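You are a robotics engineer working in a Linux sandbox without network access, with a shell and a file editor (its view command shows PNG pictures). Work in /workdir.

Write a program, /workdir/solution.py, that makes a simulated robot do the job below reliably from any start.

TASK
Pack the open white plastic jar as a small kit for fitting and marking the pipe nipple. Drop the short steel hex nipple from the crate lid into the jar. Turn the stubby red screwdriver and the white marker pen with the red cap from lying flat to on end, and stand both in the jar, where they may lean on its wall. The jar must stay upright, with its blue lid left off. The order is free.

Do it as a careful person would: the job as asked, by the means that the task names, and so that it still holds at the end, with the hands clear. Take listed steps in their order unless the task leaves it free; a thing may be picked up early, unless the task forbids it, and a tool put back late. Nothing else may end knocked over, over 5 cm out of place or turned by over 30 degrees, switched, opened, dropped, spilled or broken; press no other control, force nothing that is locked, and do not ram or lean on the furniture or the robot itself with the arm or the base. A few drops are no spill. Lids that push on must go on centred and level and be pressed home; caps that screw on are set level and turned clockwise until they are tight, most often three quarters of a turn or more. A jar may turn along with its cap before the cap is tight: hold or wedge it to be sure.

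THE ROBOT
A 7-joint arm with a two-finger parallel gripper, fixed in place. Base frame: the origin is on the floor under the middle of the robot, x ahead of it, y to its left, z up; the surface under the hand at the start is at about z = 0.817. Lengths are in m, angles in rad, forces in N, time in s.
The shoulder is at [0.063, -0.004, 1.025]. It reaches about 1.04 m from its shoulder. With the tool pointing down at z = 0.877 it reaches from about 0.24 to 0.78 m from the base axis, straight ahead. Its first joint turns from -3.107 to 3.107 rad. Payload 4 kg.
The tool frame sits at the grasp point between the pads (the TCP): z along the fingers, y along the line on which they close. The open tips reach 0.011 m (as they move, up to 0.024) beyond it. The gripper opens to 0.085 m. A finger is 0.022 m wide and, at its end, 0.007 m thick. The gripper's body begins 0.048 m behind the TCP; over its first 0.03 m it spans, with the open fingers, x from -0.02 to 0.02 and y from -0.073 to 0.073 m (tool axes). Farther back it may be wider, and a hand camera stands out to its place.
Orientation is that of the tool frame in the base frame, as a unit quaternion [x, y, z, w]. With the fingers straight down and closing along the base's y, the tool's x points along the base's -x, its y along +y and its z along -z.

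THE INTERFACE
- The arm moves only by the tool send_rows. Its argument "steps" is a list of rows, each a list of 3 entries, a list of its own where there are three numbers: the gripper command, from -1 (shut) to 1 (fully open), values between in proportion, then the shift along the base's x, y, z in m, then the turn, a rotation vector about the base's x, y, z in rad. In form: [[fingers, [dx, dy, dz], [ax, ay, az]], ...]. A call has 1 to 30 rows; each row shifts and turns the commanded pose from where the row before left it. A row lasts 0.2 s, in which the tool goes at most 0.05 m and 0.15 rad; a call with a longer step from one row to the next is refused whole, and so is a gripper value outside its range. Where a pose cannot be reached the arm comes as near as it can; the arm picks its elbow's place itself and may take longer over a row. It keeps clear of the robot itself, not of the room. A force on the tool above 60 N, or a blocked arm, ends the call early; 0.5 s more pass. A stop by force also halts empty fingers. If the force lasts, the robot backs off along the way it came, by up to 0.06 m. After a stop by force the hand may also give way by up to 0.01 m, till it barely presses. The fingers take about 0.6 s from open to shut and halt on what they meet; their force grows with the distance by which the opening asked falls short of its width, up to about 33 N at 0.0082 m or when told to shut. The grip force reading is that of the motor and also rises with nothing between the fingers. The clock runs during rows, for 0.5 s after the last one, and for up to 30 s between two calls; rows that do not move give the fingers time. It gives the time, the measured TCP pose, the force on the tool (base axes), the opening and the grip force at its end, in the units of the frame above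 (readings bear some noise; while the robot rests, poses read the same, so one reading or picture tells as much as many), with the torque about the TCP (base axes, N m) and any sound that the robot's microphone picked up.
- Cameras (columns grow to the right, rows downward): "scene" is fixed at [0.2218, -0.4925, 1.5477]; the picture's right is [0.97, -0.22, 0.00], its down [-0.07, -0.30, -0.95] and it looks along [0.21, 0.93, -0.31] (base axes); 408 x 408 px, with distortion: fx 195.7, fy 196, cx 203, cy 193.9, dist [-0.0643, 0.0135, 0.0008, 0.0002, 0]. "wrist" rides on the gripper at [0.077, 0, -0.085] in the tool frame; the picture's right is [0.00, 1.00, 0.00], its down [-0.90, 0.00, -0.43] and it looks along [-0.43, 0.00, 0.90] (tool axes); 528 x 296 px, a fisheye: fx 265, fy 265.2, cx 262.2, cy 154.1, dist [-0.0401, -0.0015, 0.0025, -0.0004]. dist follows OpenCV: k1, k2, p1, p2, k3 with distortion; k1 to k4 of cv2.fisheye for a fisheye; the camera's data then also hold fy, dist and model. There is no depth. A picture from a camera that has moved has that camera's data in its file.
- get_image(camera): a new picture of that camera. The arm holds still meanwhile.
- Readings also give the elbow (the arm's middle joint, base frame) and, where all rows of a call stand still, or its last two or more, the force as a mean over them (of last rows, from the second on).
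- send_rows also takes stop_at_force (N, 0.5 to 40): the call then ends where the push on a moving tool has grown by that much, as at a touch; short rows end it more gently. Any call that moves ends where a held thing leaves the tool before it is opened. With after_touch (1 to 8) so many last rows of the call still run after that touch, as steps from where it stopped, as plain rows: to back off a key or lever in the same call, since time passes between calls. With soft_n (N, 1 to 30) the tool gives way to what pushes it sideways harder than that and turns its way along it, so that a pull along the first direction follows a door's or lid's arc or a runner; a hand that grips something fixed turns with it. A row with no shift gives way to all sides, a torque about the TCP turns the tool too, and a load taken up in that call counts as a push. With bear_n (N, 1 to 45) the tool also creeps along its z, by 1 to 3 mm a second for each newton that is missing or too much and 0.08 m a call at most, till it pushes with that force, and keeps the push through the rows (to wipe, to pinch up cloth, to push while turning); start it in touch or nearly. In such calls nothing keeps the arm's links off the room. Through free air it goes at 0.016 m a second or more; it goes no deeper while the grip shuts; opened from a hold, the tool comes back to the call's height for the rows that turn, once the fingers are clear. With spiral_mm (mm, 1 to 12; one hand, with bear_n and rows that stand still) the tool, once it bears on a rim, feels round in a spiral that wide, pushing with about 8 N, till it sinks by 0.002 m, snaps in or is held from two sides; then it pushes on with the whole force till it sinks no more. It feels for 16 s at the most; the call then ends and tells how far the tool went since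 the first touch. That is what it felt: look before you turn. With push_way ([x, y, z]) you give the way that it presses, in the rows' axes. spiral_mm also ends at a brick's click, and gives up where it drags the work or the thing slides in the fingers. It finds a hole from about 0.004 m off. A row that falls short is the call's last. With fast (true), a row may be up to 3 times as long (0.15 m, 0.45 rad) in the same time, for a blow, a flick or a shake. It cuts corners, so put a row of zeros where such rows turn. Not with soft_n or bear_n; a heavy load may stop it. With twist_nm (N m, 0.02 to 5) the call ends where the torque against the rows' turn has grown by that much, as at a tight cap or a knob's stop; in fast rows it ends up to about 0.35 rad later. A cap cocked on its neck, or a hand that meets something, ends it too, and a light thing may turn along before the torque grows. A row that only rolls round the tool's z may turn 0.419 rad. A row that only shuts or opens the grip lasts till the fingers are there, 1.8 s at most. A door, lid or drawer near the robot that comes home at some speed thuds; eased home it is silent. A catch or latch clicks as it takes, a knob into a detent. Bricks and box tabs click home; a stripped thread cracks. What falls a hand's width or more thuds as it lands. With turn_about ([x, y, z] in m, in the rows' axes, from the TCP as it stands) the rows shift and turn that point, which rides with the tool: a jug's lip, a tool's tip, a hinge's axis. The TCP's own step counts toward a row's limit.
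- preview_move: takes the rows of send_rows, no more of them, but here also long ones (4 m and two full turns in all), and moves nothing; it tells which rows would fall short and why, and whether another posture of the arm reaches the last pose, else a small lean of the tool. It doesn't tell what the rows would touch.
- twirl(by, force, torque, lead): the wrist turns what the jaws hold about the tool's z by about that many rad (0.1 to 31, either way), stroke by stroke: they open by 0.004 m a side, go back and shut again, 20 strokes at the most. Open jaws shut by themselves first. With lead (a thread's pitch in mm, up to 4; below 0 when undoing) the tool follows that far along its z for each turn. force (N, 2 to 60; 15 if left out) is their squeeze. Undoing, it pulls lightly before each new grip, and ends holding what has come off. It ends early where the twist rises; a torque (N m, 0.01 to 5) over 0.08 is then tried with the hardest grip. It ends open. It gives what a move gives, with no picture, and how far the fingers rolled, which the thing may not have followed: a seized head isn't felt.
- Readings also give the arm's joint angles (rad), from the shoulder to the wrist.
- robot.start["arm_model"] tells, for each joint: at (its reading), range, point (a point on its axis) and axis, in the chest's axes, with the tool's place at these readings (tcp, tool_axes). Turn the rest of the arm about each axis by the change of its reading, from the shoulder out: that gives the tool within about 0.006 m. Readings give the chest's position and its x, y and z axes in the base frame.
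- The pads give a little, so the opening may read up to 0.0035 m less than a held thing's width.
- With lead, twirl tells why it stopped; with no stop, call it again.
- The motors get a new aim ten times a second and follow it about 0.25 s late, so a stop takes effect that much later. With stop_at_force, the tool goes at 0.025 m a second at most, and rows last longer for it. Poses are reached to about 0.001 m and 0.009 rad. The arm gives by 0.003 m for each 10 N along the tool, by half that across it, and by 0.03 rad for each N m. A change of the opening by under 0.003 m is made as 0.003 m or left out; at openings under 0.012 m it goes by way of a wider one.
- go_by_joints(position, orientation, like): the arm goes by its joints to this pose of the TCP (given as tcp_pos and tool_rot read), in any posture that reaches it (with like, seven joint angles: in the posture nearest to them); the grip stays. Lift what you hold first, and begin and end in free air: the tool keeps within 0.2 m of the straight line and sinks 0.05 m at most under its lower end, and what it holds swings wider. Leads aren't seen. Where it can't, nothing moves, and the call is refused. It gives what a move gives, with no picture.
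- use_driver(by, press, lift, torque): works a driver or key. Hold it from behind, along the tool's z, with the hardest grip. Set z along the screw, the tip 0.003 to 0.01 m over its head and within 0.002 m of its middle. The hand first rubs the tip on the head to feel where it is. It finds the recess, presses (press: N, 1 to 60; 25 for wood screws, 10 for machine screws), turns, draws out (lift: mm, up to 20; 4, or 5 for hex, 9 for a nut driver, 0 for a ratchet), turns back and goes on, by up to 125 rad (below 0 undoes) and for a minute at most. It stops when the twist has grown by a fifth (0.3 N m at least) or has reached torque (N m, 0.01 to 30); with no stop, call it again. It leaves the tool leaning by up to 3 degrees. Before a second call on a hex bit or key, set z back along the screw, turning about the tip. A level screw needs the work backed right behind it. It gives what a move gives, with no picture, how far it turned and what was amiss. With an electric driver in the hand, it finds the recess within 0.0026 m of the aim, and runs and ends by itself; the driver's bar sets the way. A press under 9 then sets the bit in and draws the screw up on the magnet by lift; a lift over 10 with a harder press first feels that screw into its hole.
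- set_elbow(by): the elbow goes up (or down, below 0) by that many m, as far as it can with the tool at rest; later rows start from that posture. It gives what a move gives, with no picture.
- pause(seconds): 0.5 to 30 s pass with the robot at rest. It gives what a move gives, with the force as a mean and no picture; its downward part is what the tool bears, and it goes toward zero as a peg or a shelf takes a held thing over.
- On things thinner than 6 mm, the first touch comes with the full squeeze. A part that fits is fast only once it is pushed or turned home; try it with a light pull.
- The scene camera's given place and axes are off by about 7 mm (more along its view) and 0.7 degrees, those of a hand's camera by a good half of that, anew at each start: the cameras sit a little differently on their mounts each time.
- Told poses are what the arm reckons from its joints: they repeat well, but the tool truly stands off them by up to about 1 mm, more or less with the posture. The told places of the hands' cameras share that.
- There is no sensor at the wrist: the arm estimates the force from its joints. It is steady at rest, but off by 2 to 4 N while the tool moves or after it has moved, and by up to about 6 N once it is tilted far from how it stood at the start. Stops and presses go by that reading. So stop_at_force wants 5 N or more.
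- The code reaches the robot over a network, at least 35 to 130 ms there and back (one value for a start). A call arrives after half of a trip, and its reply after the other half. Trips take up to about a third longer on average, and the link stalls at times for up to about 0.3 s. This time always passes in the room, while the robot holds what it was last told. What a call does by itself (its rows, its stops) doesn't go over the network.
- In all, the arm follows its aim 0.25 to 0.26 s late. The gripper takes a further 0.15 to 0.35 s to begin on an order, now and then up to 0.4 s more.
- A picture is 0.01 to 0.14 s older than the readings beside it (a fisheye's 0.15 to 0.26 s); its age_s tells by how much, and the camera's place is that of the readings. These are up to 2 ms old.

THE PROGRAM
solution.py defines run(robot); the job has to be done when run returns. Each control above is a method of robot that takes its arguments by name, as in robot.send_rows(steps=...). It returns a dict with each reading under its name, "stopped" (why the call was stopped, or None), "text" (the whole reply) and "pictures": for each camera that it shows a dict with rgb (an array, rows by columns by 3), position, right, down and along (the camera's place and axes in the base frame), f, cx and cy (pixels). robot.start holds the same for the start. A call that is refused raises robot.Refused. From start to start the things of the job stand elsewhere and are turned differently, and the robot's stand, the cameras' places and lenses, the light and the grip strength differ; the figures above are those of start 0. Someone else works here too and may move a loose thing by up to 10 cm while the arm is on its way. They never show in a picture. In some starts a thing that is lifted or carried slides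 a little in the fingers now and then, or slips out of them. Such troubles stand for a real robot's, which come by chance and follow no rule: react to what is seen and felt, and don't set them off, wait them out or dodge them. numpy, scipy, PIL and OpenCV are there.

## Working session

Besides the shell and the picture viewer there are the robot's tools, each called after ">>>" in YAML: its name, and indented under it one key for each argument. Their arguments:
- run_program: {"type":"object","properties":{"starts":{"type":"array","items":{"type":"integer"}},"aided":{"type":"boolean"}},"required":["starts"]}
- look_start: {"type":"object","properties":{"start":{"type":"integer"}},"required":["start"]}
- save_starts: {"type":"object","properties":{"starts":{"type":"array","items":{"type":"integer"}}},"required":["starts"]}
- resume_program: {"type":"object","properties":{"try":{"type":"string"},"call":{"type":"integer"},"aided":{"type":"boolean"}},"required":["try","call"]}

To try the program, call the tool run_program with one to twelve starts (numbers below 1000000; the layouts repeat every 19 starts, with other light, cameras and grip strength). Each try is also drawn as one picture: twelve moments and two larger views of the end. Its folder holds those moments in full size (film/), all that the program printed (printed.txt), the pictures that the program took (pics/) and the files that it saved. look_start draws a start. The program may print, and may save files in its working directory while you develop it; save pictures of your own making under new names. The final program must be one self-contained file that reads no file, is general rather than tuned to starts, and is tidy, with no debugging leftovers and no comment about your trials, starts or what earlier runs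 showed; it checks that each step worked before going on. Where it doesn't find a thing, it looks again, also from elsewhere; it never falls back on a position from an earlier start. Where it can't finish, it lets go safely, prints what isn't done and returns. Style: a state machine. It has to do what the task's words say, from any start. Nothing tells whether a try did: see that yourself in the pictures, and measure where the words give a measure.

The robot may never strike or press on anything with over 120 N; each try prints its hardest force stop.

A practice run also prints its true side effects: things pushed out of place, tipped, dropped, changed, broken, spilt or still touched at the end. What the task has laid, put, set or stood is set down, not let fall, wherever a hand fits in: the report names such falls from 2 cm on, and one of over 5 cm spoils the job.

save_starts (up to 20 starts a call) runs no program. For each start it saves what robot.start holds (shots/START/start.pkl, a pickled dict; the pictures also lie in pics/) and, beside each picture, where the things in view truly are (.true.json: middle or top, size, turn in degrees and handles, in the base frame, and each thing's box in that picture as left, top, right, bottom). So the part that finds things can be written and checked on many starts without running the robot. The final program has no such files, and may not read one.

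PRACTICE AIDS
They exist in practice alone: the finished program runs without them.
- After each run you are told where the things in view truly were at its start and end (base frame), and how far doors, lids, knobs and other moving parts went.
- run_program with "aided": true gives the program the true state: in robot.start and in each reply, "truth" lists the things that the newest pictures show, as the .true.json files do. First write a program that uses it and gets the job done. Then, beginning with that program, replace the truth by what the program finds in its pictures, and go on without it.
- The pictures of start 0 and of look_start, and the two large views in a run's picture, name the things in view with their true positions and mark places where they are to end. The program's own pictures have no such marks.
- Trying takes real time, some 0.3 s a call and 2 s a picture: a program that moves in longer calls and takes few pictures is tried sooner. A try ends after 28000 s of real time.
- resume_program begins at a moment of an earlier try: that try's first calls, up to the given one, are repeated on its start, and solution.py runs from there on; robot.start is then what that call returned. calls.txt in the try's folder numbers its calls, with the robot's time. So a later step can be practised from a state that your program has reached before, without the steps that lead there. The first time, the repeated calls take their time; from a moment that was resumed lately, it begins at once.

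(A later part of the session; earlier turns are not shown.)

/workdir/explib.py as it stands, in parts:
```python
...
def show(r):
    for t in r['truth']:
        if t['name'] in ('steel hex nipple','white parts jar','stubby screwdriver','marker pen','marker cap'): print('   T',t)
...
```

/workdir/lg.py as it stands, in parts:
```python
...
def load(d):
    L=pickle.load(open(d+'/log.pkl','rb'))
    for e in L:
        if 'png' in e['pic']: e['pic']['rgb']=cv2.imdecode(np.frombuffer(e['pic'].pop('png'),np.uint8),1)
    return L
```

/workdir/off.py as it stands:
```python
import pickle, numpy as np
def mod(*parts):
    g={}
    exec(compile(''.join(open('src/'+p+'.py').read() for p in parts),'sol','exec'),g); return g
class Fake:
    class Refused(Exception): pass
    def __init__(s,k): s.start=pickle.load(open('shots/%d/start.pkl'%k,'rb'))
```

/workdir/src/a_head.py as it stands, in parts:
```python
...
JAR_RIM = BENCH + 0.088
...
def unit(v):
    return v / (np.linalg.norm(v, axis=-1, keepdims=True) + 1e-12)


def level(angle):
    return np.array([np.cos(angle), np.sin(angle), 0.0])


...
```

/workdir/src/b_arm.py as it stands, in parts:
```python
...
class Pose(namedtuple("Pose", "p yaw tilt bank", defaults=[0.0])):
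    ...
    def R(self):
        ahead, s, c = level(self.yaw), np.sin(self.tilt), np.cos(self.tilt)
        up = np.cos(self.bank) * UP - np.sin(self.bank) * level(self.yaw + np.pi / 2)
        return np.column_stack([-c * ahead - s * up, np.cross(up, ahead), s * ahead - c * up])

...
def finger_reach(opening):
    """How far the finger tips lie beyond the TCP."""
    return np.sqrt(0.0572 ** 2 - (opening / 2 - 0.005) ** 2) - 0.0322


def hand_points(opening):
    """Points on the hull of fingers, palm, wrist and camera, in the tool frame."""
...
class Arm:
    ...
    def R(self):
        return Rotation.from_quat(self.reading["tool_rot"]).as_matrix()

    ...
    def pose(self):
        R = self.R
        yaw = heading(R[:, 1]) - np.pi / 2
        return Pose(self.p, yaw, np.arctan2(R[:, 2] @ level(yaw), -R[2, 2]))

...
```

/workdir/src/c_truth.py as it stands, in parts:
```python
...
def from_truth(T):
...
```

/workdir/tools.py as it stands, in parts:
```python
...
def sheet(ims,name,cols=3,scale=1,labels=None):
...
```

View /workdir/tmp/a.png

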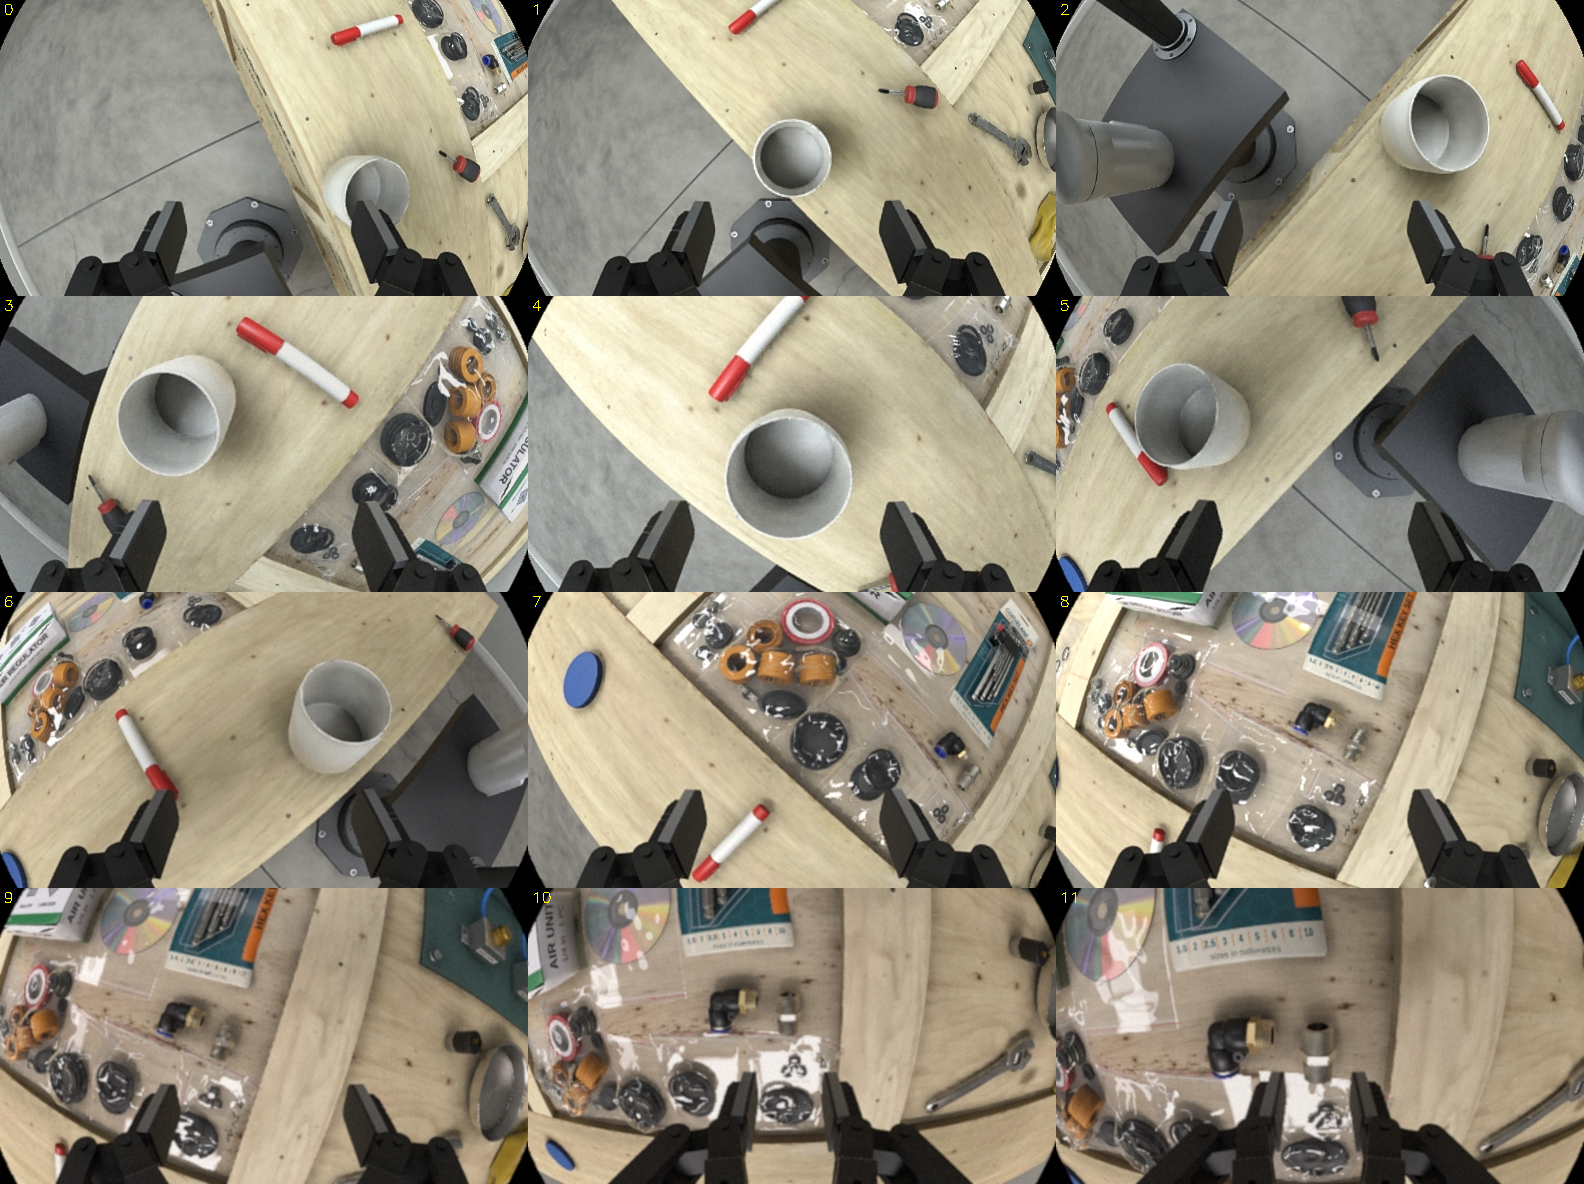

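```bash
cd /workdir && cat > src/c1_view.py <<'E'

# ------------------------------------------------------------------ pictures

CAMERA_MOUNT = np.array([0.077, 0.0, -0.085])
CAMERA_AXES = np.array([[0, 1, 0], [-0.902, 0, -0.432], [-0.432, 0, 0.902]]).T      # right, down, along


def ring(count):
    return np.array([level(a) for a in np.linspace(0, 2 * np.pi, count, endpoint=False)])


class View:
    """A picture of the wrist camera.  `error` is how the camera sits off its told place (shift, turn)."""

    def __init__(self, picture, pose, opening, error):
        self.picture, self.pose, self.opening, self.error = picture, pose, opening, error
        self.rgb = picture["rgb"].astype(np.float32)
        self.told_axes = np.column_stack([picture[key] for key in ("right", "down", "along")])
        self.free = self.find_free()

    @property
    def origin(self):
        return self.picture["position"] + self.told_axes @ self.error[:3]

    @property
    def axes(self):
        return self.told_axes @ cv2.Rodrigues(self.error[3:])[0]

    def spread(self, angle):
        """The fisheye's distance from the picture's middle, in focal lengths, at an angle off its axis."""
        return angle * (1 + angle ** 2 * np.polyval(self.picture["dist"][::-1], angle ** 2))

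    def project(self, points):
        picture, local = self.picture, (points - self.origin) @ self.axes
        off = np.hypot(local[..., 0], local[..., 1]) + 1e-12
        scale = self.spread(np.minimum(np.arctan2(off, local[..., 2]), 1.5)) / off
        return local[..., :2] * scale[..., None] * (picture["f"], picture["fy"]) + (picture["cx"], picture["cy"])

    def on_plane(self, pixels, height):
        """Where the rays through these pixels meet a level plane."""
        picture, angles = self.picture, np.linspace(0, 1.5, 300)
        flat = (np.asarray(pixels) - (picture["cx"], picture["cy"])) / (picture["f"], picture["fy"])
        angle = np.interp(np.linalg.norm(flat, axis=-1, keepdims=True), self.spread(angles), angles)
        rays = np.concatenate([np.sin(angle) * unit(flat), np.cos(angle)], axis=-1) @ self.axes.T
        return self.origin + rays * (height - self.origin[2]) / np.minimum(rays[..., 2:], -0.05)

    def find_free(self):
        """1 for the pixels that show the room, 0 for the hand and the lens's dark corners."""
        free = np.zeros(self.rgb.shape[:2], np.float32)
        cv2.circle(free, (int(self.picture["cx"]), int(self.picture["cy"])), int(1.01 * self.picture["f"]), 1, -1)
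        hand = hand_points(self.opening)
        depth = finger_reach(self.opening) - hand[:, 2]
        pixels = self.project(self.pose.p + hand @ self.pose.R.T).astype(np.int32)
        for near, far in ((0, 0.013), (0.01, 0.04), (0.038, 0.09)):
            for side in (1, -1):
                part = (depth > near - 1e-6) & (depth < far) & (side * hand[:, 1] >= 0) & (hand[:, 0] < 0.04)
                cv2.fillConvexPoly(free, cv2.convexHull(pixels[part]), 0)
        return free

    def sample(self, image, points):
        """The image's values where these points (a 2-d array of them) show."""
        pixels = self.project(points).astype(np.float32)
        return cv2.remap(image, pixels[..., 0], pixels[..., 1], cv2.INTER_LINEAR)

    def shows(self, points):
        return self.sample(self.free, np.reshape(points, (1, -1, 3)))[0] > 0.99


def level_grid(centre, half, step):
    """A square of points round the centre; rows run along y and columns along x."""
    ticks = np.arange(-int(half / step), int(half / step) + 1) * step
    return centre + np.stack([*np.meshgrid(ticks, ticks), np.zeros((len(ticks),) * 2)], axis=-1)


def shifted(image, by):
    """The image as seen `by` (columns, rows) further on."""
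    move = np.array([[1, 0, -by[0]], [0, 1, -by[1]]], float)
    return cv2.warpAffine(image, move, image.shape[1::-1], borderMode=cv2.BORDER_REPLICATE)


# ------------------------------------------------------------------ finding the jar

RIM = 0.040                     # radius of the bright line on top of the wall


def rim_points(view, jar, reach):
    """Pixels on the rim's bright line, within `reach` of where it is expected, and their directions from its middle."""
    ways, offsets = ring(72), np.arange(-reach - 0.002, reach + 0.0021, 0.0002)
    points = jar + ways[:, None] * (RIM + offsets[:, None])
    profile = view.sample(view.rgb[..., 1:].mean(axis=2), points)
    width = 10
    middle, inner, outer = profile[:, width:-width], profile[:, :-2 * width], profile[:, 2 * width:]
    ridge = middle - np.maximum(inner, outer) / 2 - (inner + outer) / 4
    best = ridge.argmax(axis=1)
    found = points[np.arange(len(ways)), best + width]
    good = (ridge.max(axis=1) > 3) & view.shows(found)
    return view.project(found[good])


def rim_misses(view, pixels, jar):
    return np.linalg.norm(view.on_plane(pixels, JAR_RIM) - jar, axis=1) - RIM


def fit_jar(views, jar):
    """The middle of the rim near `jar`, and the share of the rim that bears it out."""
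    for reach in (0.004, 0.002):
        seen = [(view, rim_points(view, jar, reach)) for view in views]
        if sum(len(pixels) for _, pixels in seen) < 10:
            return jar, 0.0
        fit = least_squares(lambda xy: np.concatenate([rim_misses(*pair, np.append(xy, JAR_RIM)) for pair in seen]),
                            jar[:2], loss="cauchy", f_scale=0.0005, x_scale=0.001)
        jar = np.append(fit.x, JAR_RIM)
    return jar, np.sum(np.abs(fit.fun) < 0.0008) / (72 * len(views))


def find_jar(view, near=None, reach=0.4):
    """The middle of a thin bright ring with the rim's size and height and a pale inside, or None."""
    step = 0.001
    centre = np.append((view.origin if near is None else near)[:2], JAR_RIM)
    grid = level_grid(centre, reach + 0.045, step)
    rgb, free = view.sample(view.rgb, grid), view.sample(view.free, grid)
    light = cv2.GaussianBlur(rgb[..., 1:].mean(axis=2), (0, 0), 0.6)
    score = 0
    for way in ring(24)[:12, :2]:
        inner, outer = shifted(light, -2.5 * way), shifted(light, 2.5 * way)
        ridge = cv2.dilate(np.clip(light - np.maximum(inner, outer) / 2 - (inner + outer) / 4, 0, 8) * free, np.ones((2, 2)))
        score = score + shifted(ridge, RIM / step * way) + shifted(ridge, -RIM / step * way)
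    pale = (np.ptp(rgb, axis=2) < 0.16 * rgb.max(axis=2)) * (light > 50).astype(np.float32)
    collar = np.linalg.norm(level_grid(np.zeros(3), 0.036, step), axis=2)
    collar = ((collar > 0.03) & (collar < 0.036)).astype(np.float32)
    score = score / (24 * 8) * np.minimum(cv2.filter2D(pale, -1, collar / collar.sum()) / 0.6, 1)
    best = np.unravel_index(score.argmax(), score.shape)
    jar, share = fit_jar([view], grid[best])
    return jar, share, score[best], score
E
cat > ev.py <<'E'
import sys; sys.path.insert(0,'/workdir')
from off import *; from lg import *; from tools import sheet
import glob, time
def env(*extra):
    g=mod('a_head','b_arm','c_truth',*extra)
    def mk(e,err):
        a=g['Arm'].__new__(g['Arm']); a.reading=e['reading']
        return g['View'](e['pic'],a.pose,a.opening,err)
    g['mk']=mk; return g
E
cat > tmp/t3.py <<'E'
import sys; sys.path.insert(0,'.')
from ev import *
globals().update(env('c1_view'))
for d in sorted(glob.glob('runs/015*')):
    L=load(d)
    for i,e in enumerate(L[:16]):
        v=mk(e,np.zeros(6)); T=from_truth(e['truth']); t0=time.process_time()
        jar,share,sc,S=find_jar(v)
        tj=from_truth(L[1]['truth'])['jar']; vis=v.shows(tj+.04*ring(24)).mean()
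        g=level_grid(np.append(v.origin[:2],JAR_RIM),.445,.001); other=S[np.linalg.norm(g-tj,axis=2)>.02].max()
        if vis>0 or share>.3: print(d[5:],i,e['state'],'vis %.2f'%vis,((jar-tj)*1000).round(1)[:2],'share %.2f score %.2f other %.2f  t %.2f'%(share,sc,other,time.process_time()-t0))
E
python3 tmp/t3.py
```

```text
015_start2 0 survey vis 0.71 [-0.6 -2.1] share 0.44 score 0.68 other 0.52  t 0.91
015_start2 1 calibrate vis 1.00 [ 0.6 -3.4] share 0.68 score 0.99 other 0.54  t 0.76
015_start2 2 calibrate vis 1.00 [ 4.1 -3.1] share 0.46 score 0.91 other 0.57  t 0.76
015_start2 3 calibrate vis 1.00 [6.4 0.5] share 0.69 score 0.99 other 0.58  t 0.82
015_start2 4 calibrate vis 1.00 [ 3.2 -3.6] share 0.50 score 0.88 other 0.42  t 0.89
015_start2 5 calibrate vis 1.00 [-6.2 -1.3] share 0.58 score 0.98 other 0.57  t 0.86
015_start2 6 calibrate vis 1.00 [-2.5  4.4] share 0.42 score 0.76 other 0.59  t 0.85
015_start2 8 locate vis 0.00 [491.4  86.6] share 0.35 score 0.60 other 0.60  t 0.84
015_start2 9 locate vis 0.00 [495.2   1. ] share 0.40 score 0.66 other 0.66  t 0.73
015_start2 10 pick vis 0.00 [380.8 231.9] share 0.33 score 0.63 other 0.63  t 0.77
015_start2 11 pick vis 0.00 [461.7  75.7] share 0.35 score 0.48 other 0.48  t 0.85
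015_start2 12 carry vis 0.79 [-0.2 -1.5] share 0.54 score 0.55 other 0.43  t 0.79
015_start2 13 carry vis 0.75 [-2. -3.] share 0.38 score 0.59 other 0.42  t 0.77
015_start2 14 inspect vis 1.00 [-4.3 -4.9] share 0.51 score 0.94 other 0.55  t 0.72
015_start2 15 inspect vis 1.00 [-3.6 -5.5] share 0.51 score 0.96 other 0.55  t 0.65
015_start3 0 survey vis 1.00 [ 2.7 -3.4] share 0.96 score 1.00 other 0.48  t 0.75
015_start3 1 calibrate vis 1.00 [ 3.1 -3.6] share 1.00 score 1.00 other 0.41  t 0.76
015_start3 2 calibrate vis 1.00 [ 2.  -0.3] share 0.68 score 1.00 other 0.55  t 0.81
015_start3 3 calibrate vis 1.00 [5.4 1.7] share 0.86 score 1.00 other 0.70  t 0.78
015_start3 4 calibrate vis 1.00 [ 4.4 -3.9] share 0.75 score 1.00 other 0.36  t 0.77
015_start3 5 calibrate vis 1.00 [-3.3 -4.2] share 0.92 score 0.99 other 0.55  t 0.74
015_start3 6 calibrate vis 1.00 [-1.2 -2.2] share 0.86 score 1.00 other 0.61  t 0.76
015_start3 12 carry vis 0.75 [ 1.8 -3.4] share 0.46 score 0.50 other 0.35  t 0.78
015_start3 13 carry vis 0.71 [ 1.9 -4.9] share 0.40 score 0.61 other 0.37  t 0.77
015_start3 14 inspect vis 1.00 [ 2.7 -2.7] share 0.96 score 1.00 other 0.43  t 0.74
015_start3 15 inspect vis 1.00 [ 3.7 -4.1] share 0.68 score 0.99 other 0.37  t 0.81
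015_start5 0 survey vis 0.21 [261.6 -30.4] share 0.24 score 0.53 other 0.53  t 0.70
015_start5 1 calibrate vis 1.00 [1.4 0.2] share 0.72 score 0.99 other 0.53  t 0.72
015_start5 2 calibrate vis 1.00 [-0.6  4.7] share 0.54 score 0.93 other 0.47  t 0.72
015_start5 3 calibrate vis 1.00 [-2.6  2.2] share 0.72 score 0.97 other 0.45  t 0.70
015_start5 4 calibrate vis 1.00 [1.5 0.3] share 0.62 score 0.92 other 0.41  t 0.69
015_start5 5 calibrate vis 1.00 [ 1.6 -2.5] share 0.56 score 0.93 other 0.41  t 0.69
015_start5 6 calibrate vis 1.00 [-0.9 -6.1] share 0.47 score 0.82 other 0.55  t 0.74
015_start5 7 locate vis 0.00 [473.4  71. ] share 0.31 score 0.56 other 0.56  t 0.83
015_start5 8 locate vis 0.00 [472.3  82. ] share 0.31 score 0.59 other 0.59  t 0.71
015_start5 9 locate vis 0.00 [467.1  66. ] share 0.39 score 0.51 other 0.51  t 0.68
015_start5 10 pick vis 0.00 [380.3  36.3] share 0.38 score 0.61 other 0.61  t 0.70
015_start5 12 carry vis 0.75 [ 2.6 -2.7] share 0.26 score 0.41 other 0.41  t 0.78
015_start5 13 carry vis 0.67 [ 2.1 -1. ] share 0.33 score 0.52 other 0.40  t 0.85
015_start5 14 inspect vis 1.00 [1.5 7.6] share 0.43 score 0.92 other 0.51  t 0.74
015_start5 15 inspect vis 1.00 [1.7 6.8] share 0.60 score 0.94 other 0.43  t 0.77
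015_start6 0 survey vis 0.50 [  26.7 -201.9] share 0.33 score 0.63 other 0.63  t 0.68
015_start6 1 calibrate vis 1.00 [-0.   3.1] share 0.40 score 0.72 other 0.53  t 0.70
015_start6 2 calibrate vis 1.00 [  24.4 -141.6] share 0.32 score 0.54 other 0.54  t 0.91
015_start6 3 calibrate vis 1.00 [ 190.5 -178.5] share 0.26 score 0.56 other 0.56  t 0.76
015_start6 4 calibrate vis 1.00 [ -53.3 -181.8] share 0.36 score 0.60 other 0.60  t 0.78
015_start6 5 calibrate vis 1.00 [  8.1 -12.1] share 0.44 score 0.51 other 0.47  t 0.81
015_start6 6 calibrate vis 1.00 [  94.3 -154.7] share 0.29 score 0.60 other 0.60  t 0.76
015_start6 7 locate vis 0.00 [  37.4 -433.6] share 0.42 score 0.64 other 0.64  t 0.74
015_start6 9 locate vis 0.00 [  64.7 -311.1] share 0.33 score 0.62 other 0.62  t 0.77
015_start6 12 carry vis 0.54 [ 0.3 -0.9] share 0.31 score 0.45 other 0.36  t 0.73
015_start6 13 carry vis 0.71 [ 3.2 -2. ] share 0.35 score 0.49 other 0.41  t 0.70
015_start6 14 inspect vis 1.00 [-6.2 -1.8] share 0.44 score 0.58 other 0.54  t 0.71
015_start6 15 inspect vis 1.00 [-2.5 -0.3] share 0.35 score 0.51 other 0.49  t 0.72
015_start7 0 survey vis 1.00 [-0.1 -0.7] share 0.93 score 1.00 other 0.54  t 0.70
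015_start7 1 calibrate vis 1.00 [-0.1 -0.3] share 0.97 score 1.00 other 0.44  t 0.68
015_start7 2 calibrate vis 1.00 [-0.8  1.8] share 0.96 score 1.00 other 0.48  t 0.70
015_start7 3 calibrate vis 1.00 [-0.3  1.1] share 0.97 score 1.00 other 0.43  t 0.72
015_start7 4 calibrate vis 1.00 [-0.  -0.6] share 0.97 score 1.00 other 0.37  t 0.77
015_start7 5 calibrate vis 1.00 [-2.  -1.1] share 0.97 score 1.00 other 0.41  t 0.79
015_start7 6 calibrate vis 1.00 [-1.4 -1.3] share 0.94 score 0.99 other 0.51  t 0.75
015_start7 7 locate vis 0.00 [293.7 312.2] share 0.33 score 0.68 other 0.68  t 0.77
015_start7 8 locate vis 0.00 [378.6 190. ] share 0.31 score 0.60 other 0.60  t 0.84
015_start7 12 carry vis 0.75 [ 0.4 -0.6] share 0.40 score 0.49 other 0.37  t 0.84
015_start7 13 carry vis 0.71 [-0.2 -0.4] share 0.54 score 0.64 other 0.38  t 0.79
015_start7 14 inspect vis 1.00 [-0.4  4.1] share 1.00 score 1.00 other 0.47  t 0.78
015_start7 15 inspect vis 1.00 [0.2 4.2] share 0.94 score 1.00 other 0.44  t 0.76
015_start8 0 survey vis 0.71 [ 2.5 -0.7] share 0.54 score 0.71 other 0.25  t 0.77
015_start8 1 calibrate vis 1.00 [0.1 0.6] share 0.47 score 0.97 other 0.31  t 0.83
015_start8 2 calibrate vis 1.00 [-1.4 -4.5] share 0.33 score 0.86 other 0.38  t 0.80
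015_start8 3 calibrate vis 1.00 [0.8 1.2] share 0.44 score 0.81 other 0.36  t 0.77
015_start8 4 calibrate vis 1.00 [-0.6 -0.7] share 0.32 score 0.69 other 0.34  t 0.80
015_start8 5 calibrate vis 1.00 [-3.  -1.9] share 0.44 score 0.93 other 0.32  t 0.76
015_start8 6 calibrate vis 1.00 [-0.   2.3] share 0.49 score 0.87 other 0.33  t 0.83
015_start8 8 locate vis 0.00 [495.1  24.1] share 0.31 score 0.48 other 0.48  t 0.78
015_start8 10 pick vis 0.00 [406.8 -25.5] share 0.31 score 0.51 other 0.51  t 0.78
015_start8 12 carry vis 0.75 [-1.1  2.9] share 0.43 score 0.49 other 0.40  t 0.74
015_start8 13 carry vis 0.71 [-1.8  0. ] share 0.32 score 0.47 other 0.34  t 0.80
015_start8 14 inspect vis 1.00 [-1.5 -0.8] share 0.46 score 0.81 other 0.38  t 0.82
015_start8 15 inspect vis 1.00 [-1.7  1. ] share 0.38 score 0.78 other 0.38  t 0.77
```

```bash
cd /workdir && cat > tmp/t4.py <<'E'
import sys; sys.path.insert(0,'.')
from ev import *
globals().update(env('c1_view'))
ims=[];lab=[]
for d in sorted(glob.glob('runs/015*')):
    L=load(d)
    for i in (1,4,2,5,6):
        e=L[i]; v=mk(e,np.zeros(6)); tj=from_truth(e['truth'])['jar']
        im=v.sample(v.rgb,level_grid(tj,.055,.00036)).astype(np.uint8); ims.append(im); lab.append(d[9:]+' %d'%i)
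sheet(ims,'tmp/a.png',5,1,lab)
E
python3 tmp/t4.py
```

```text
(no output)
```

View /workdir/tmp/a.png

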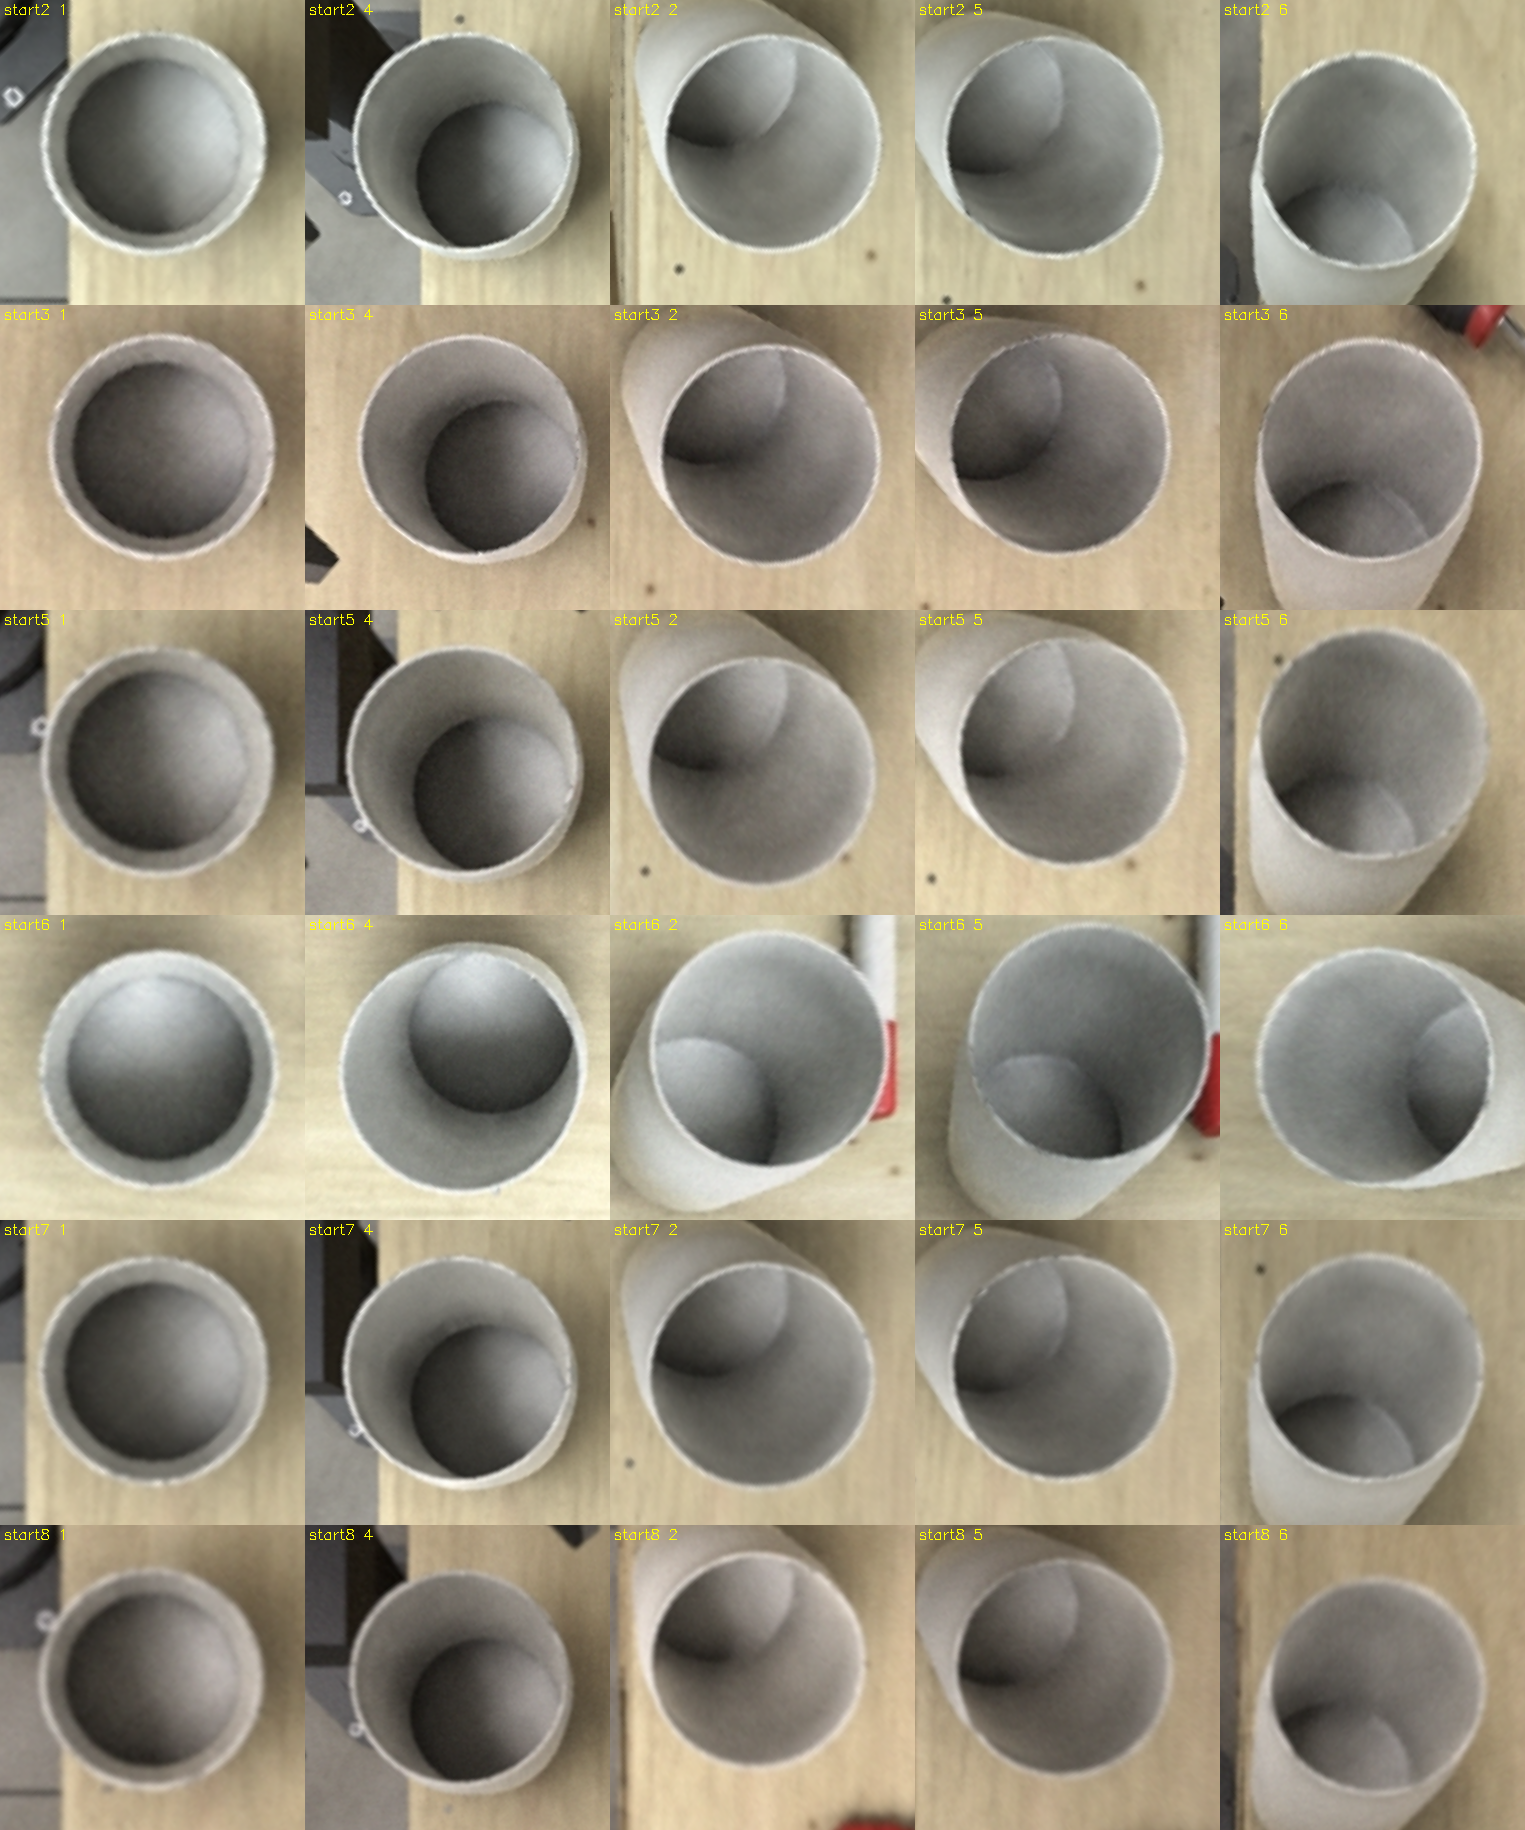

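```bash
cd /workdir && python3 - <<'E'
s=open('src/c1_view.py').read()
i=s.index('def shifted(image')
s=s[:i]+'''def shifted(image, by):
    """The image as seen `by` (columns, rows) further on."""
    move = np.array([[1, 0, -by[0]], [0, 1, -by[1]]], float)
    return cv2.warpAffine(image, move, image.shape[1::-1], flags=cv2.INTER_NEAREST, borderMode=cv2.BORDER_REPLICATE)


# ------------------------------------------------------------------ finding the jar

RIM = 0.040                     # radius of the bright line on top of the wall
Rim = namedtuple("Rim", "centre pixels share")      # share: how much of the ring was seen


def ridge(inner, middle, outer):
    return middle - np.maximum(inner, outer) / 2 - (inner + outer) / 4


def trace_rim(view, centre, radius, free_size):
    """Follow the rim's bright line near a guess."""
    ways, light, circle = ring(72), view.rgb[..., 1:].mean(axis=2), np.array([*centre[:2], radius])
    for reach in (0.003, 0.0015):
        offsets = np.arange(-reach - 0.002, reach + 0.0021, 0.0002)
        points = (*circle[:2], JAR_RIM) + ways[:, None] * (circle[2] + offsets[:, None])
        profile = view.sample(light, points)
        strength = ridge(profile[:, :-20], profile[:, 10:-10], profile[:, 20:])
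        found = points[np.arange(len(ways)), strength.argmax(axis=1) + 10]
        found = found[(strength.max(axis=1) > 2) & view.shows(found)]
        if len(found) < 12:
            return None
        fit = least_squares(lambda c: np.append(np.linalg.norm(found[:, :2] - c[:2], axis=1) - c[2],
                                                (c[2] - RIM) * (0.01 if free_size else 10)),
                            circle, loss="cauchy", f_scale=0.0005, x_scale=0.001)
        circle, on_line = fit.x, np.abs(fit.fun[:-1]) < 0.0007
    return Rim(np.append(circle[:2], JAR_RIM), view.project(found[on_line]), on_line.sum() / len(ways))


def find_rim(view, near, reach, free_size=False):
    """The best thin bright ring of the jar's size, with a pale and plain inside, within reach of a point."""
    step = 0.00125
    grid = level_grid(np.append(near[:2], JAR_RIM), reach + 0.045, step)
    rgb, free = view.sample(view.rgb, grid), view.sample(view.free, grid) > 0.99
    light = cv2.GaussianBlur(rgb[..., 1:].mean(axis=2), (0, 0), 0.5)
    radii = [0.033] + (list(np.arange(0.0365, 0.0446, 0.002)) if free_size else [RIM])
    votes = np.zeros((len(radii), *light.shape), np.float32)
    for way in ring(24)[:12, :2]:
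        line = np.clip(ridge(shifted(light, -2 * way), light, shifted(light, 2 * way)) - 2, 0, 6) * free
        line = cv2.dilate(line, cv2.getStructuringElement(cv2.MORPH_CROSS, (3, 3))) / (24 * 6)
        for vote, radius in zip(votes, radii):
            vote += shifted(line, radius / step * way) + shifted(line, -radius / step * way)
    pale = (np.ptp(rgb, axis=2) < 0.22 * rgb.max(axis=2)) * (light > 45).astype(np.float32)
    collar = np.abs(np.linalg.norm(level_grid(np.zeros(3), 0.036, step), axis=2) - 0.033) < 0.003
    score = (votes[1:] - 0.7 * votes[0]) * np.minimum(cv2.filter2D(pale, -1, collar / collar.sum()) / 0.5, 1)
    size, *spot = np.unravel_index(score.argmax(), score.shape)
    return trace_rim(view, grid[tuple(spot)], radii[size + 1], free_size), score.max(), score.max(0), grid
'''
open('src/c1_view.py','w').write(s)
E
cat > tmp/t3.py <<'E'
import sys; sys.path.insert(0,'.')
from ev import *
globals().update(env('c1_view'))
for d in sorted(glob.glob('runs/015*')):
    L=load(d); out=[]
    for i,e in enumerate(L[:12]):
        v=mk(e,np.zeros(6)); t0=time.process_time()
        r,sc,S,g=find_rim(v,v.origin,.35,True)
        tj=from_truth(L[1]['truth'])['jar']; vis=v.shows(tj+.04*ring(24)).mean()
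        other=S[np.linalg.norm(g-tj,axis=2)>.02].max()
        out.append('v%.1f:%s %.2f %.2f/%.2f'%(vis,r and int(np.linalg.norm(r.centre-tj)*1000),r.share if r else 0,sc,other))
    print(d[5:],' | '.join(out),time.process_time()-t0)
E
python3 tmp/t3.py
```

```text
015_start2 v0.7:1 0.62 0.71/0.48 | v1.0:3 0.97 0.80/0.48 | v1.0:4 0.97 0.97/0.53 | v1.0:7 0.96 0.98/0.54 | v1.0:3 0.94 0.90/0.42 | v1.0:5 0.96 0.96/0.45 | v1.0:3 0.99 0.99/0.57 | v0.0:488 0.29 0.55/0.55 | v0.0:417 0.40 0.56/0.56 | v0.0:419 0.39 0.55/0.55 | v0.0:512 0.74 0.60/0.60 | v0.0:464 0.33 0.45/0.45 0.4604911290000002
015_start3 v1.0:4 0.99 0.95/0.53 | v1.0:7 0.53 0.80/0.51 | v1.0:2 0.99 0.97/0.56 | v1.0:5 0.97 0.98/0.58 | v1.0:5 0.93 0.93/0.38 | v1.0:5 0.96 0.92/0.56 | v1.0:2 0.97 0.96/0.59 | v0.0:441 0.36 0.60/0.60 | v0.0:330 0.33 0.64/0.64 | v0.0:309 0.24 0.57/0.57 | v0.0:361 0.39 0.58/0.58 | v0.0:339 0.31 0.43/0.43 0.48309042800000057
015_start5 v0.2:246 0.31 0.51/0.51 | v1.0:1 0.93 0.81/0.45 | v1.0:4 0.99 0.98/0.45 | v1.0:3 0.94 0.99/0.47 | v1.0:1 0.93 0.93/0.40 | v1.0:3 0.97 0.95/0.49 | v1.0:7 0.82 0.96/0.60 | v0.0:426 0.35 0.59/0.59 | v0.0:427 0.39 0.58/0.58 | v0.0:404 0.26 0.54/0.54 | v0.0:467 0.28 0.51/0.51 | v0.0:436 0.36 0.45/0.45 0.43586649699999924
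015_start6 v0.5:216 0.28 0.60/0.60 | v1.0:2 0.99 0.96/0.54 | v1.0:6 0.99 1.00/0.51 | v1.0:4 1.00 0.99/0.54 | v1.0:2 0.96 0.92/0.52 | v1.0:11 0.89 0.99/0.49 | v1.0:1 0.94 1.00/0.52 | v0.0:434 0.68 0.68/0.68 | v0.0:342 0.33 0.60/0.60 | v0.0:430 0.51 0.63/0.63 | v0.0:343 0.31 0.63/0.63 | v0.0:389 0.26 0.46/0.46 0.3914803209999995
015_start7 v1.0:0 0.97 0.98/0.48 | v1.0:0 0.97 0.83/0.48 | v1.0:2 0.97 0.99/0.46 | v1.0:1 0.99 1.00/0.46 | v1.0:0 0.96 0.99/0.37 | v1.0:2 0.97 0.98/0.41 | v1.0:1 0.97 1.00/0.57 | v0.0:431 0.32 0.62/0.62 | v0.0:332 0.33 0.60/0.60 | v0.0:391 0.26 0.64/0.64 | v0.0:410 0.33 0.59/0.59 | v0.0:436 0.33 0.41/0.41 0.35051579300000313
015_start8 v0.7:3 0.67 0.71/0.48 | v1.0:1 0.94 0.95/0.43 | v1.0:6 1.00 1.00/0.48 | v1.0:2 0.94 1.00/0.45 | v1.0:0 0.93 0.95/0.40 | v1.0:3 0.99 0.98/0.34 | v1.0:3 0.94 0.99/0.44 | v0.0:442 0.24 0.54/0.54 | v0.0:493 0.32 0.54/0.54 | v0.0:472 0.29 0.50/0.50 | v0.0:416 0.32 0.54/0.54 | v0.0:458 0.31 0.45/0.45 0.4118859830000048
```

```bash
cd /workdir && python3 - <<'E'
s=open('src/c1_view.py').read()
i=s.index('    size, *spot = np.unravel')
s=s[:i]+'''    rims = [trace_rim(view, grid[spot], radius, free_size)
            for radius, layer in zip(radii[1:], score) for spot in peaks(layer, 3, 3, 0.7 * score.max())]
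    return max(filter(None, rims), key=lambda rim: rim.share, default=None)
'''
s=s.replace('''# ------------------------------------------------------------------ finding the jar
''','''def peaks(image, count, apart, least):
    """Rows and columns of the highest local peaks."""
    tops = np.argwhere((image >= cv2.dilate(image, np.ones((2 * apart + 1,) * 2))) & (image > least))
    return sorted(map(tuple, tops), key=lambda spot: -image[spot])[:count]


# ------------------------------------------------------------------ finding the jar
''')
open('src/c1_view.py','w').write(s)
E
cat > tmp/t5.py <<'E'
import sys; sys.path.insert(0,'.')
from ev import *
globals().update(env('c1_view'))
D=[]
for d in sorted(glob.glob('runs/015*')):
    L=load(d); err=np.zeros(6); tj=from_truth(L[1]['truth'])['jar']
    vs=[mk(e,err) for e in L[:8] if e['state']=='calibrate']
    rs=[find_rim(v,tj,.02,True) for v in vs]
    print(d,[round(r.share,2) for r in rs]); D.append((vs,rs,err,tj))
def res(x,D,R,Z,fs=None):
    out=[]
    for k,(vs,rs,err,tj) in enumerate(D):
        p=x[8*k:8*k+8]; err[:]=p[:6]
        for v,r in zip(vs,rs):
            P=v.on_plane(r.pixels,Z); out.append((np.linalg.norm(P[:,:2]-tj[:2]-p[6:],axis=1)-R)/0.001)
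        out.append(p[:6]/[.004,.004,.008,.008,.008,.008])
    return np.concatenate(out)
n=8*len(D)
f=least_squares(lambda x:res(x,D,.040+x[n],.905+x[n+1]),np.zeros(n+2),x_scale=.001)
print('R,Z',.04+f.x[n],.905+f.x[n+1],'rms',np.sqrt(np.mean(f.fun**2)))
print((f.x[:n].reshape(-1,8)*[1e3,1e3,1e3,57.3,57.3,57.3,1e3,1e3]).round(2))
f=least_squares(lambda x:res(x,D,.040,.905),np.zeros(n),x_scale=.001)
print('rms',np.sqrt(np.mean(f.fun**2)))
print((f.x[:n].reshape(-1,8)*[1e3,1e3,1e3,57.3,57.3,57.3,1e3,1e3]).round(2))
for k,(vs,rs,err,tj) in enumerate(D):
    o=[]
    for v,r in zip(vs,rs):
        P=v.on_plane(r.pixels,.905)[:,:2]; c=least_squares(lambda c:np.linalg.norm(P-c[:2],axis=1)-c[2],[*tj[:2],.04],x_scale=.001).x
        o.append(((c-[*(tj[:2]+f.x[8*k+6:8*k+8]),.04])*1000).round(1).tolist())
    print(o)
E
python3 tmp/t5.py
```

```text
runs/015_start2 [np.float64(0.97), np.float64(0.97), np.float64(0.96), np.float64(0.96), np.float64(0.96), np.float64(0.99)]
runs/015_start3 [np.float64(1.0), np.float64(0.99), np.float64(0.99), np.float64(0.93), np.float64(0.97), np.float64(0.97)]
runs/015_start5 [np.float64(0.96), np.float64(0.99), np.float64(0.96), np.float64(0.96), np.float64(0.97), np.float64(0.83)]
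runs/015_start6 [np.float64(0.99), np.float64(1.0), np.float64(0.97), np.float64(0.96), np.float64(0.89), np.float64(0.94)]
runs/015_start7 [np.float64(0.97), np.float64(0.97), np.float64(0.99), np.float64(0.96), np.float64(0.97), np.float64(0.97)]
runs/015_start8 [np.float64(0.93), np.float64(1.0), np.float64(0.94), np.float64(0.94), np.float64(1.0), np.float64(0.93)]
R,Z 0.04019506955616428 0.9056636257136068 rms 0.32919728197655707
[[-4.970e+00 -1.650e+00 -6.610e+00  3.500e-01  5.200e-01  8.000e-02
   1.150e+00  4.900e-01]
 [-5.000e+00  5.600e-01 -4.110e+00  1.200e-01  2.800e-01  8.000e-02
   9.900e-01 -7.900e-01]
 [-1.860e+00  3.000e+00  2.710e+00 -0.000e+00 -1.000e-02  7.000e-02
  -1.650e+00 -1.270e+00]
 [ 7.800e-01 -1.520e+00  1.003e+01  1.500e-01  3.600e-01 -4.200e-01
   1.880e+00 -1.600e+00]
 [-1.040e+00  5.700e-01 -6.800e-01  2.000e-02 -8.000e-02  1.400e-01
  -1.310e+00  2.400e-01]
 [-8.300e-01  4.000e-02 -8.680e+00 -4.000e-02  4.500e-01 -7.000e-02
   2.200e-01 -4.700e-01]]
rms 0.367794649287785
[[-4.920e+00 -1.830e+00 -5.600e+00  3.100e-01  5.100e-01  1.400e-01
   1.200e+00  3.900e-01]
 [-4.960e+00  3.400e-01 -3.120e+00  8.000e-02  2.800e-01  1.400e-01
   1.030e+00 -8.900e-01]
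 [-1.870e+00  2.760e+00  3.690e+00 -5.000e-02 -0.000e+00  1.300e-01
  -1.610e+00 -1.360e+00]
 [ 8.700e-01 -1.690e+00  1.102e+01  1.200e-01  3.500e-01 -3.600e-01
   1.780e+00 -1.650e+00]
 [-9.900e-01  3.700e-01  3.100e-01 -2.000e-02 -9.000e-02  2.000e-01
  -1.260e+00  1.500e-01]
 [-7.900e-01 -1.600e-01 -7.670e+00 -7.000e-02  4.500e-01 -1.000e-02
   2.800e-01 -5.500e-01]]
[[-0.4, 0.3, 0.1], [0.0, -0.1, 0.1], [0.3, 0.2, -0.1], [0.1, -0.1, 0.1], [-0.1, -0.0, 0.0], [0.1, -0.2, 0.2]]
[[-0.2, 0.1, 0.2], [-0.3, -0.2, 0.2], [0.4, 0.2, -0.0], [0.1, -0.1, 0.1], [0.0, 0.0, 0.1], [0.0, -0.0, 0.3]]
[[-0.4, 0.2, 0.1], [-0.0, -0.1, 0.1], [0.5, 0.0, 0.1], [-0.0, 0.2, -0.0], [-0.0, -0.2, 0.1], [0.0, -0.2, 0.2]]
[[0.0, -0.3, 0.3], [-0.5, 0.3, 0.2], [0.1, -0.1, 0.0], [0.2, -0.4, 0.4], [0.2, 0.2, 0.1], [-0.0, 0.3, 0.2]]
[[-0.2, 0.2, 0.3], [-0.1, 0.0, 0.2], [0.2, 0.0, 0.1], [0.0, -0.1, 0.1], [-0.1, -0.3, 0.1], [0.2, 0.2, 0.1]]
[[-0.5, 0.3, -0.0], [-0.1, -0.0, 0.3], [0.5, 0.1, -0.1], [0.1, -0.1, 0.1], [0.1, -0.2, 0.1], [-0.0, -0.0, 0.3]]
```

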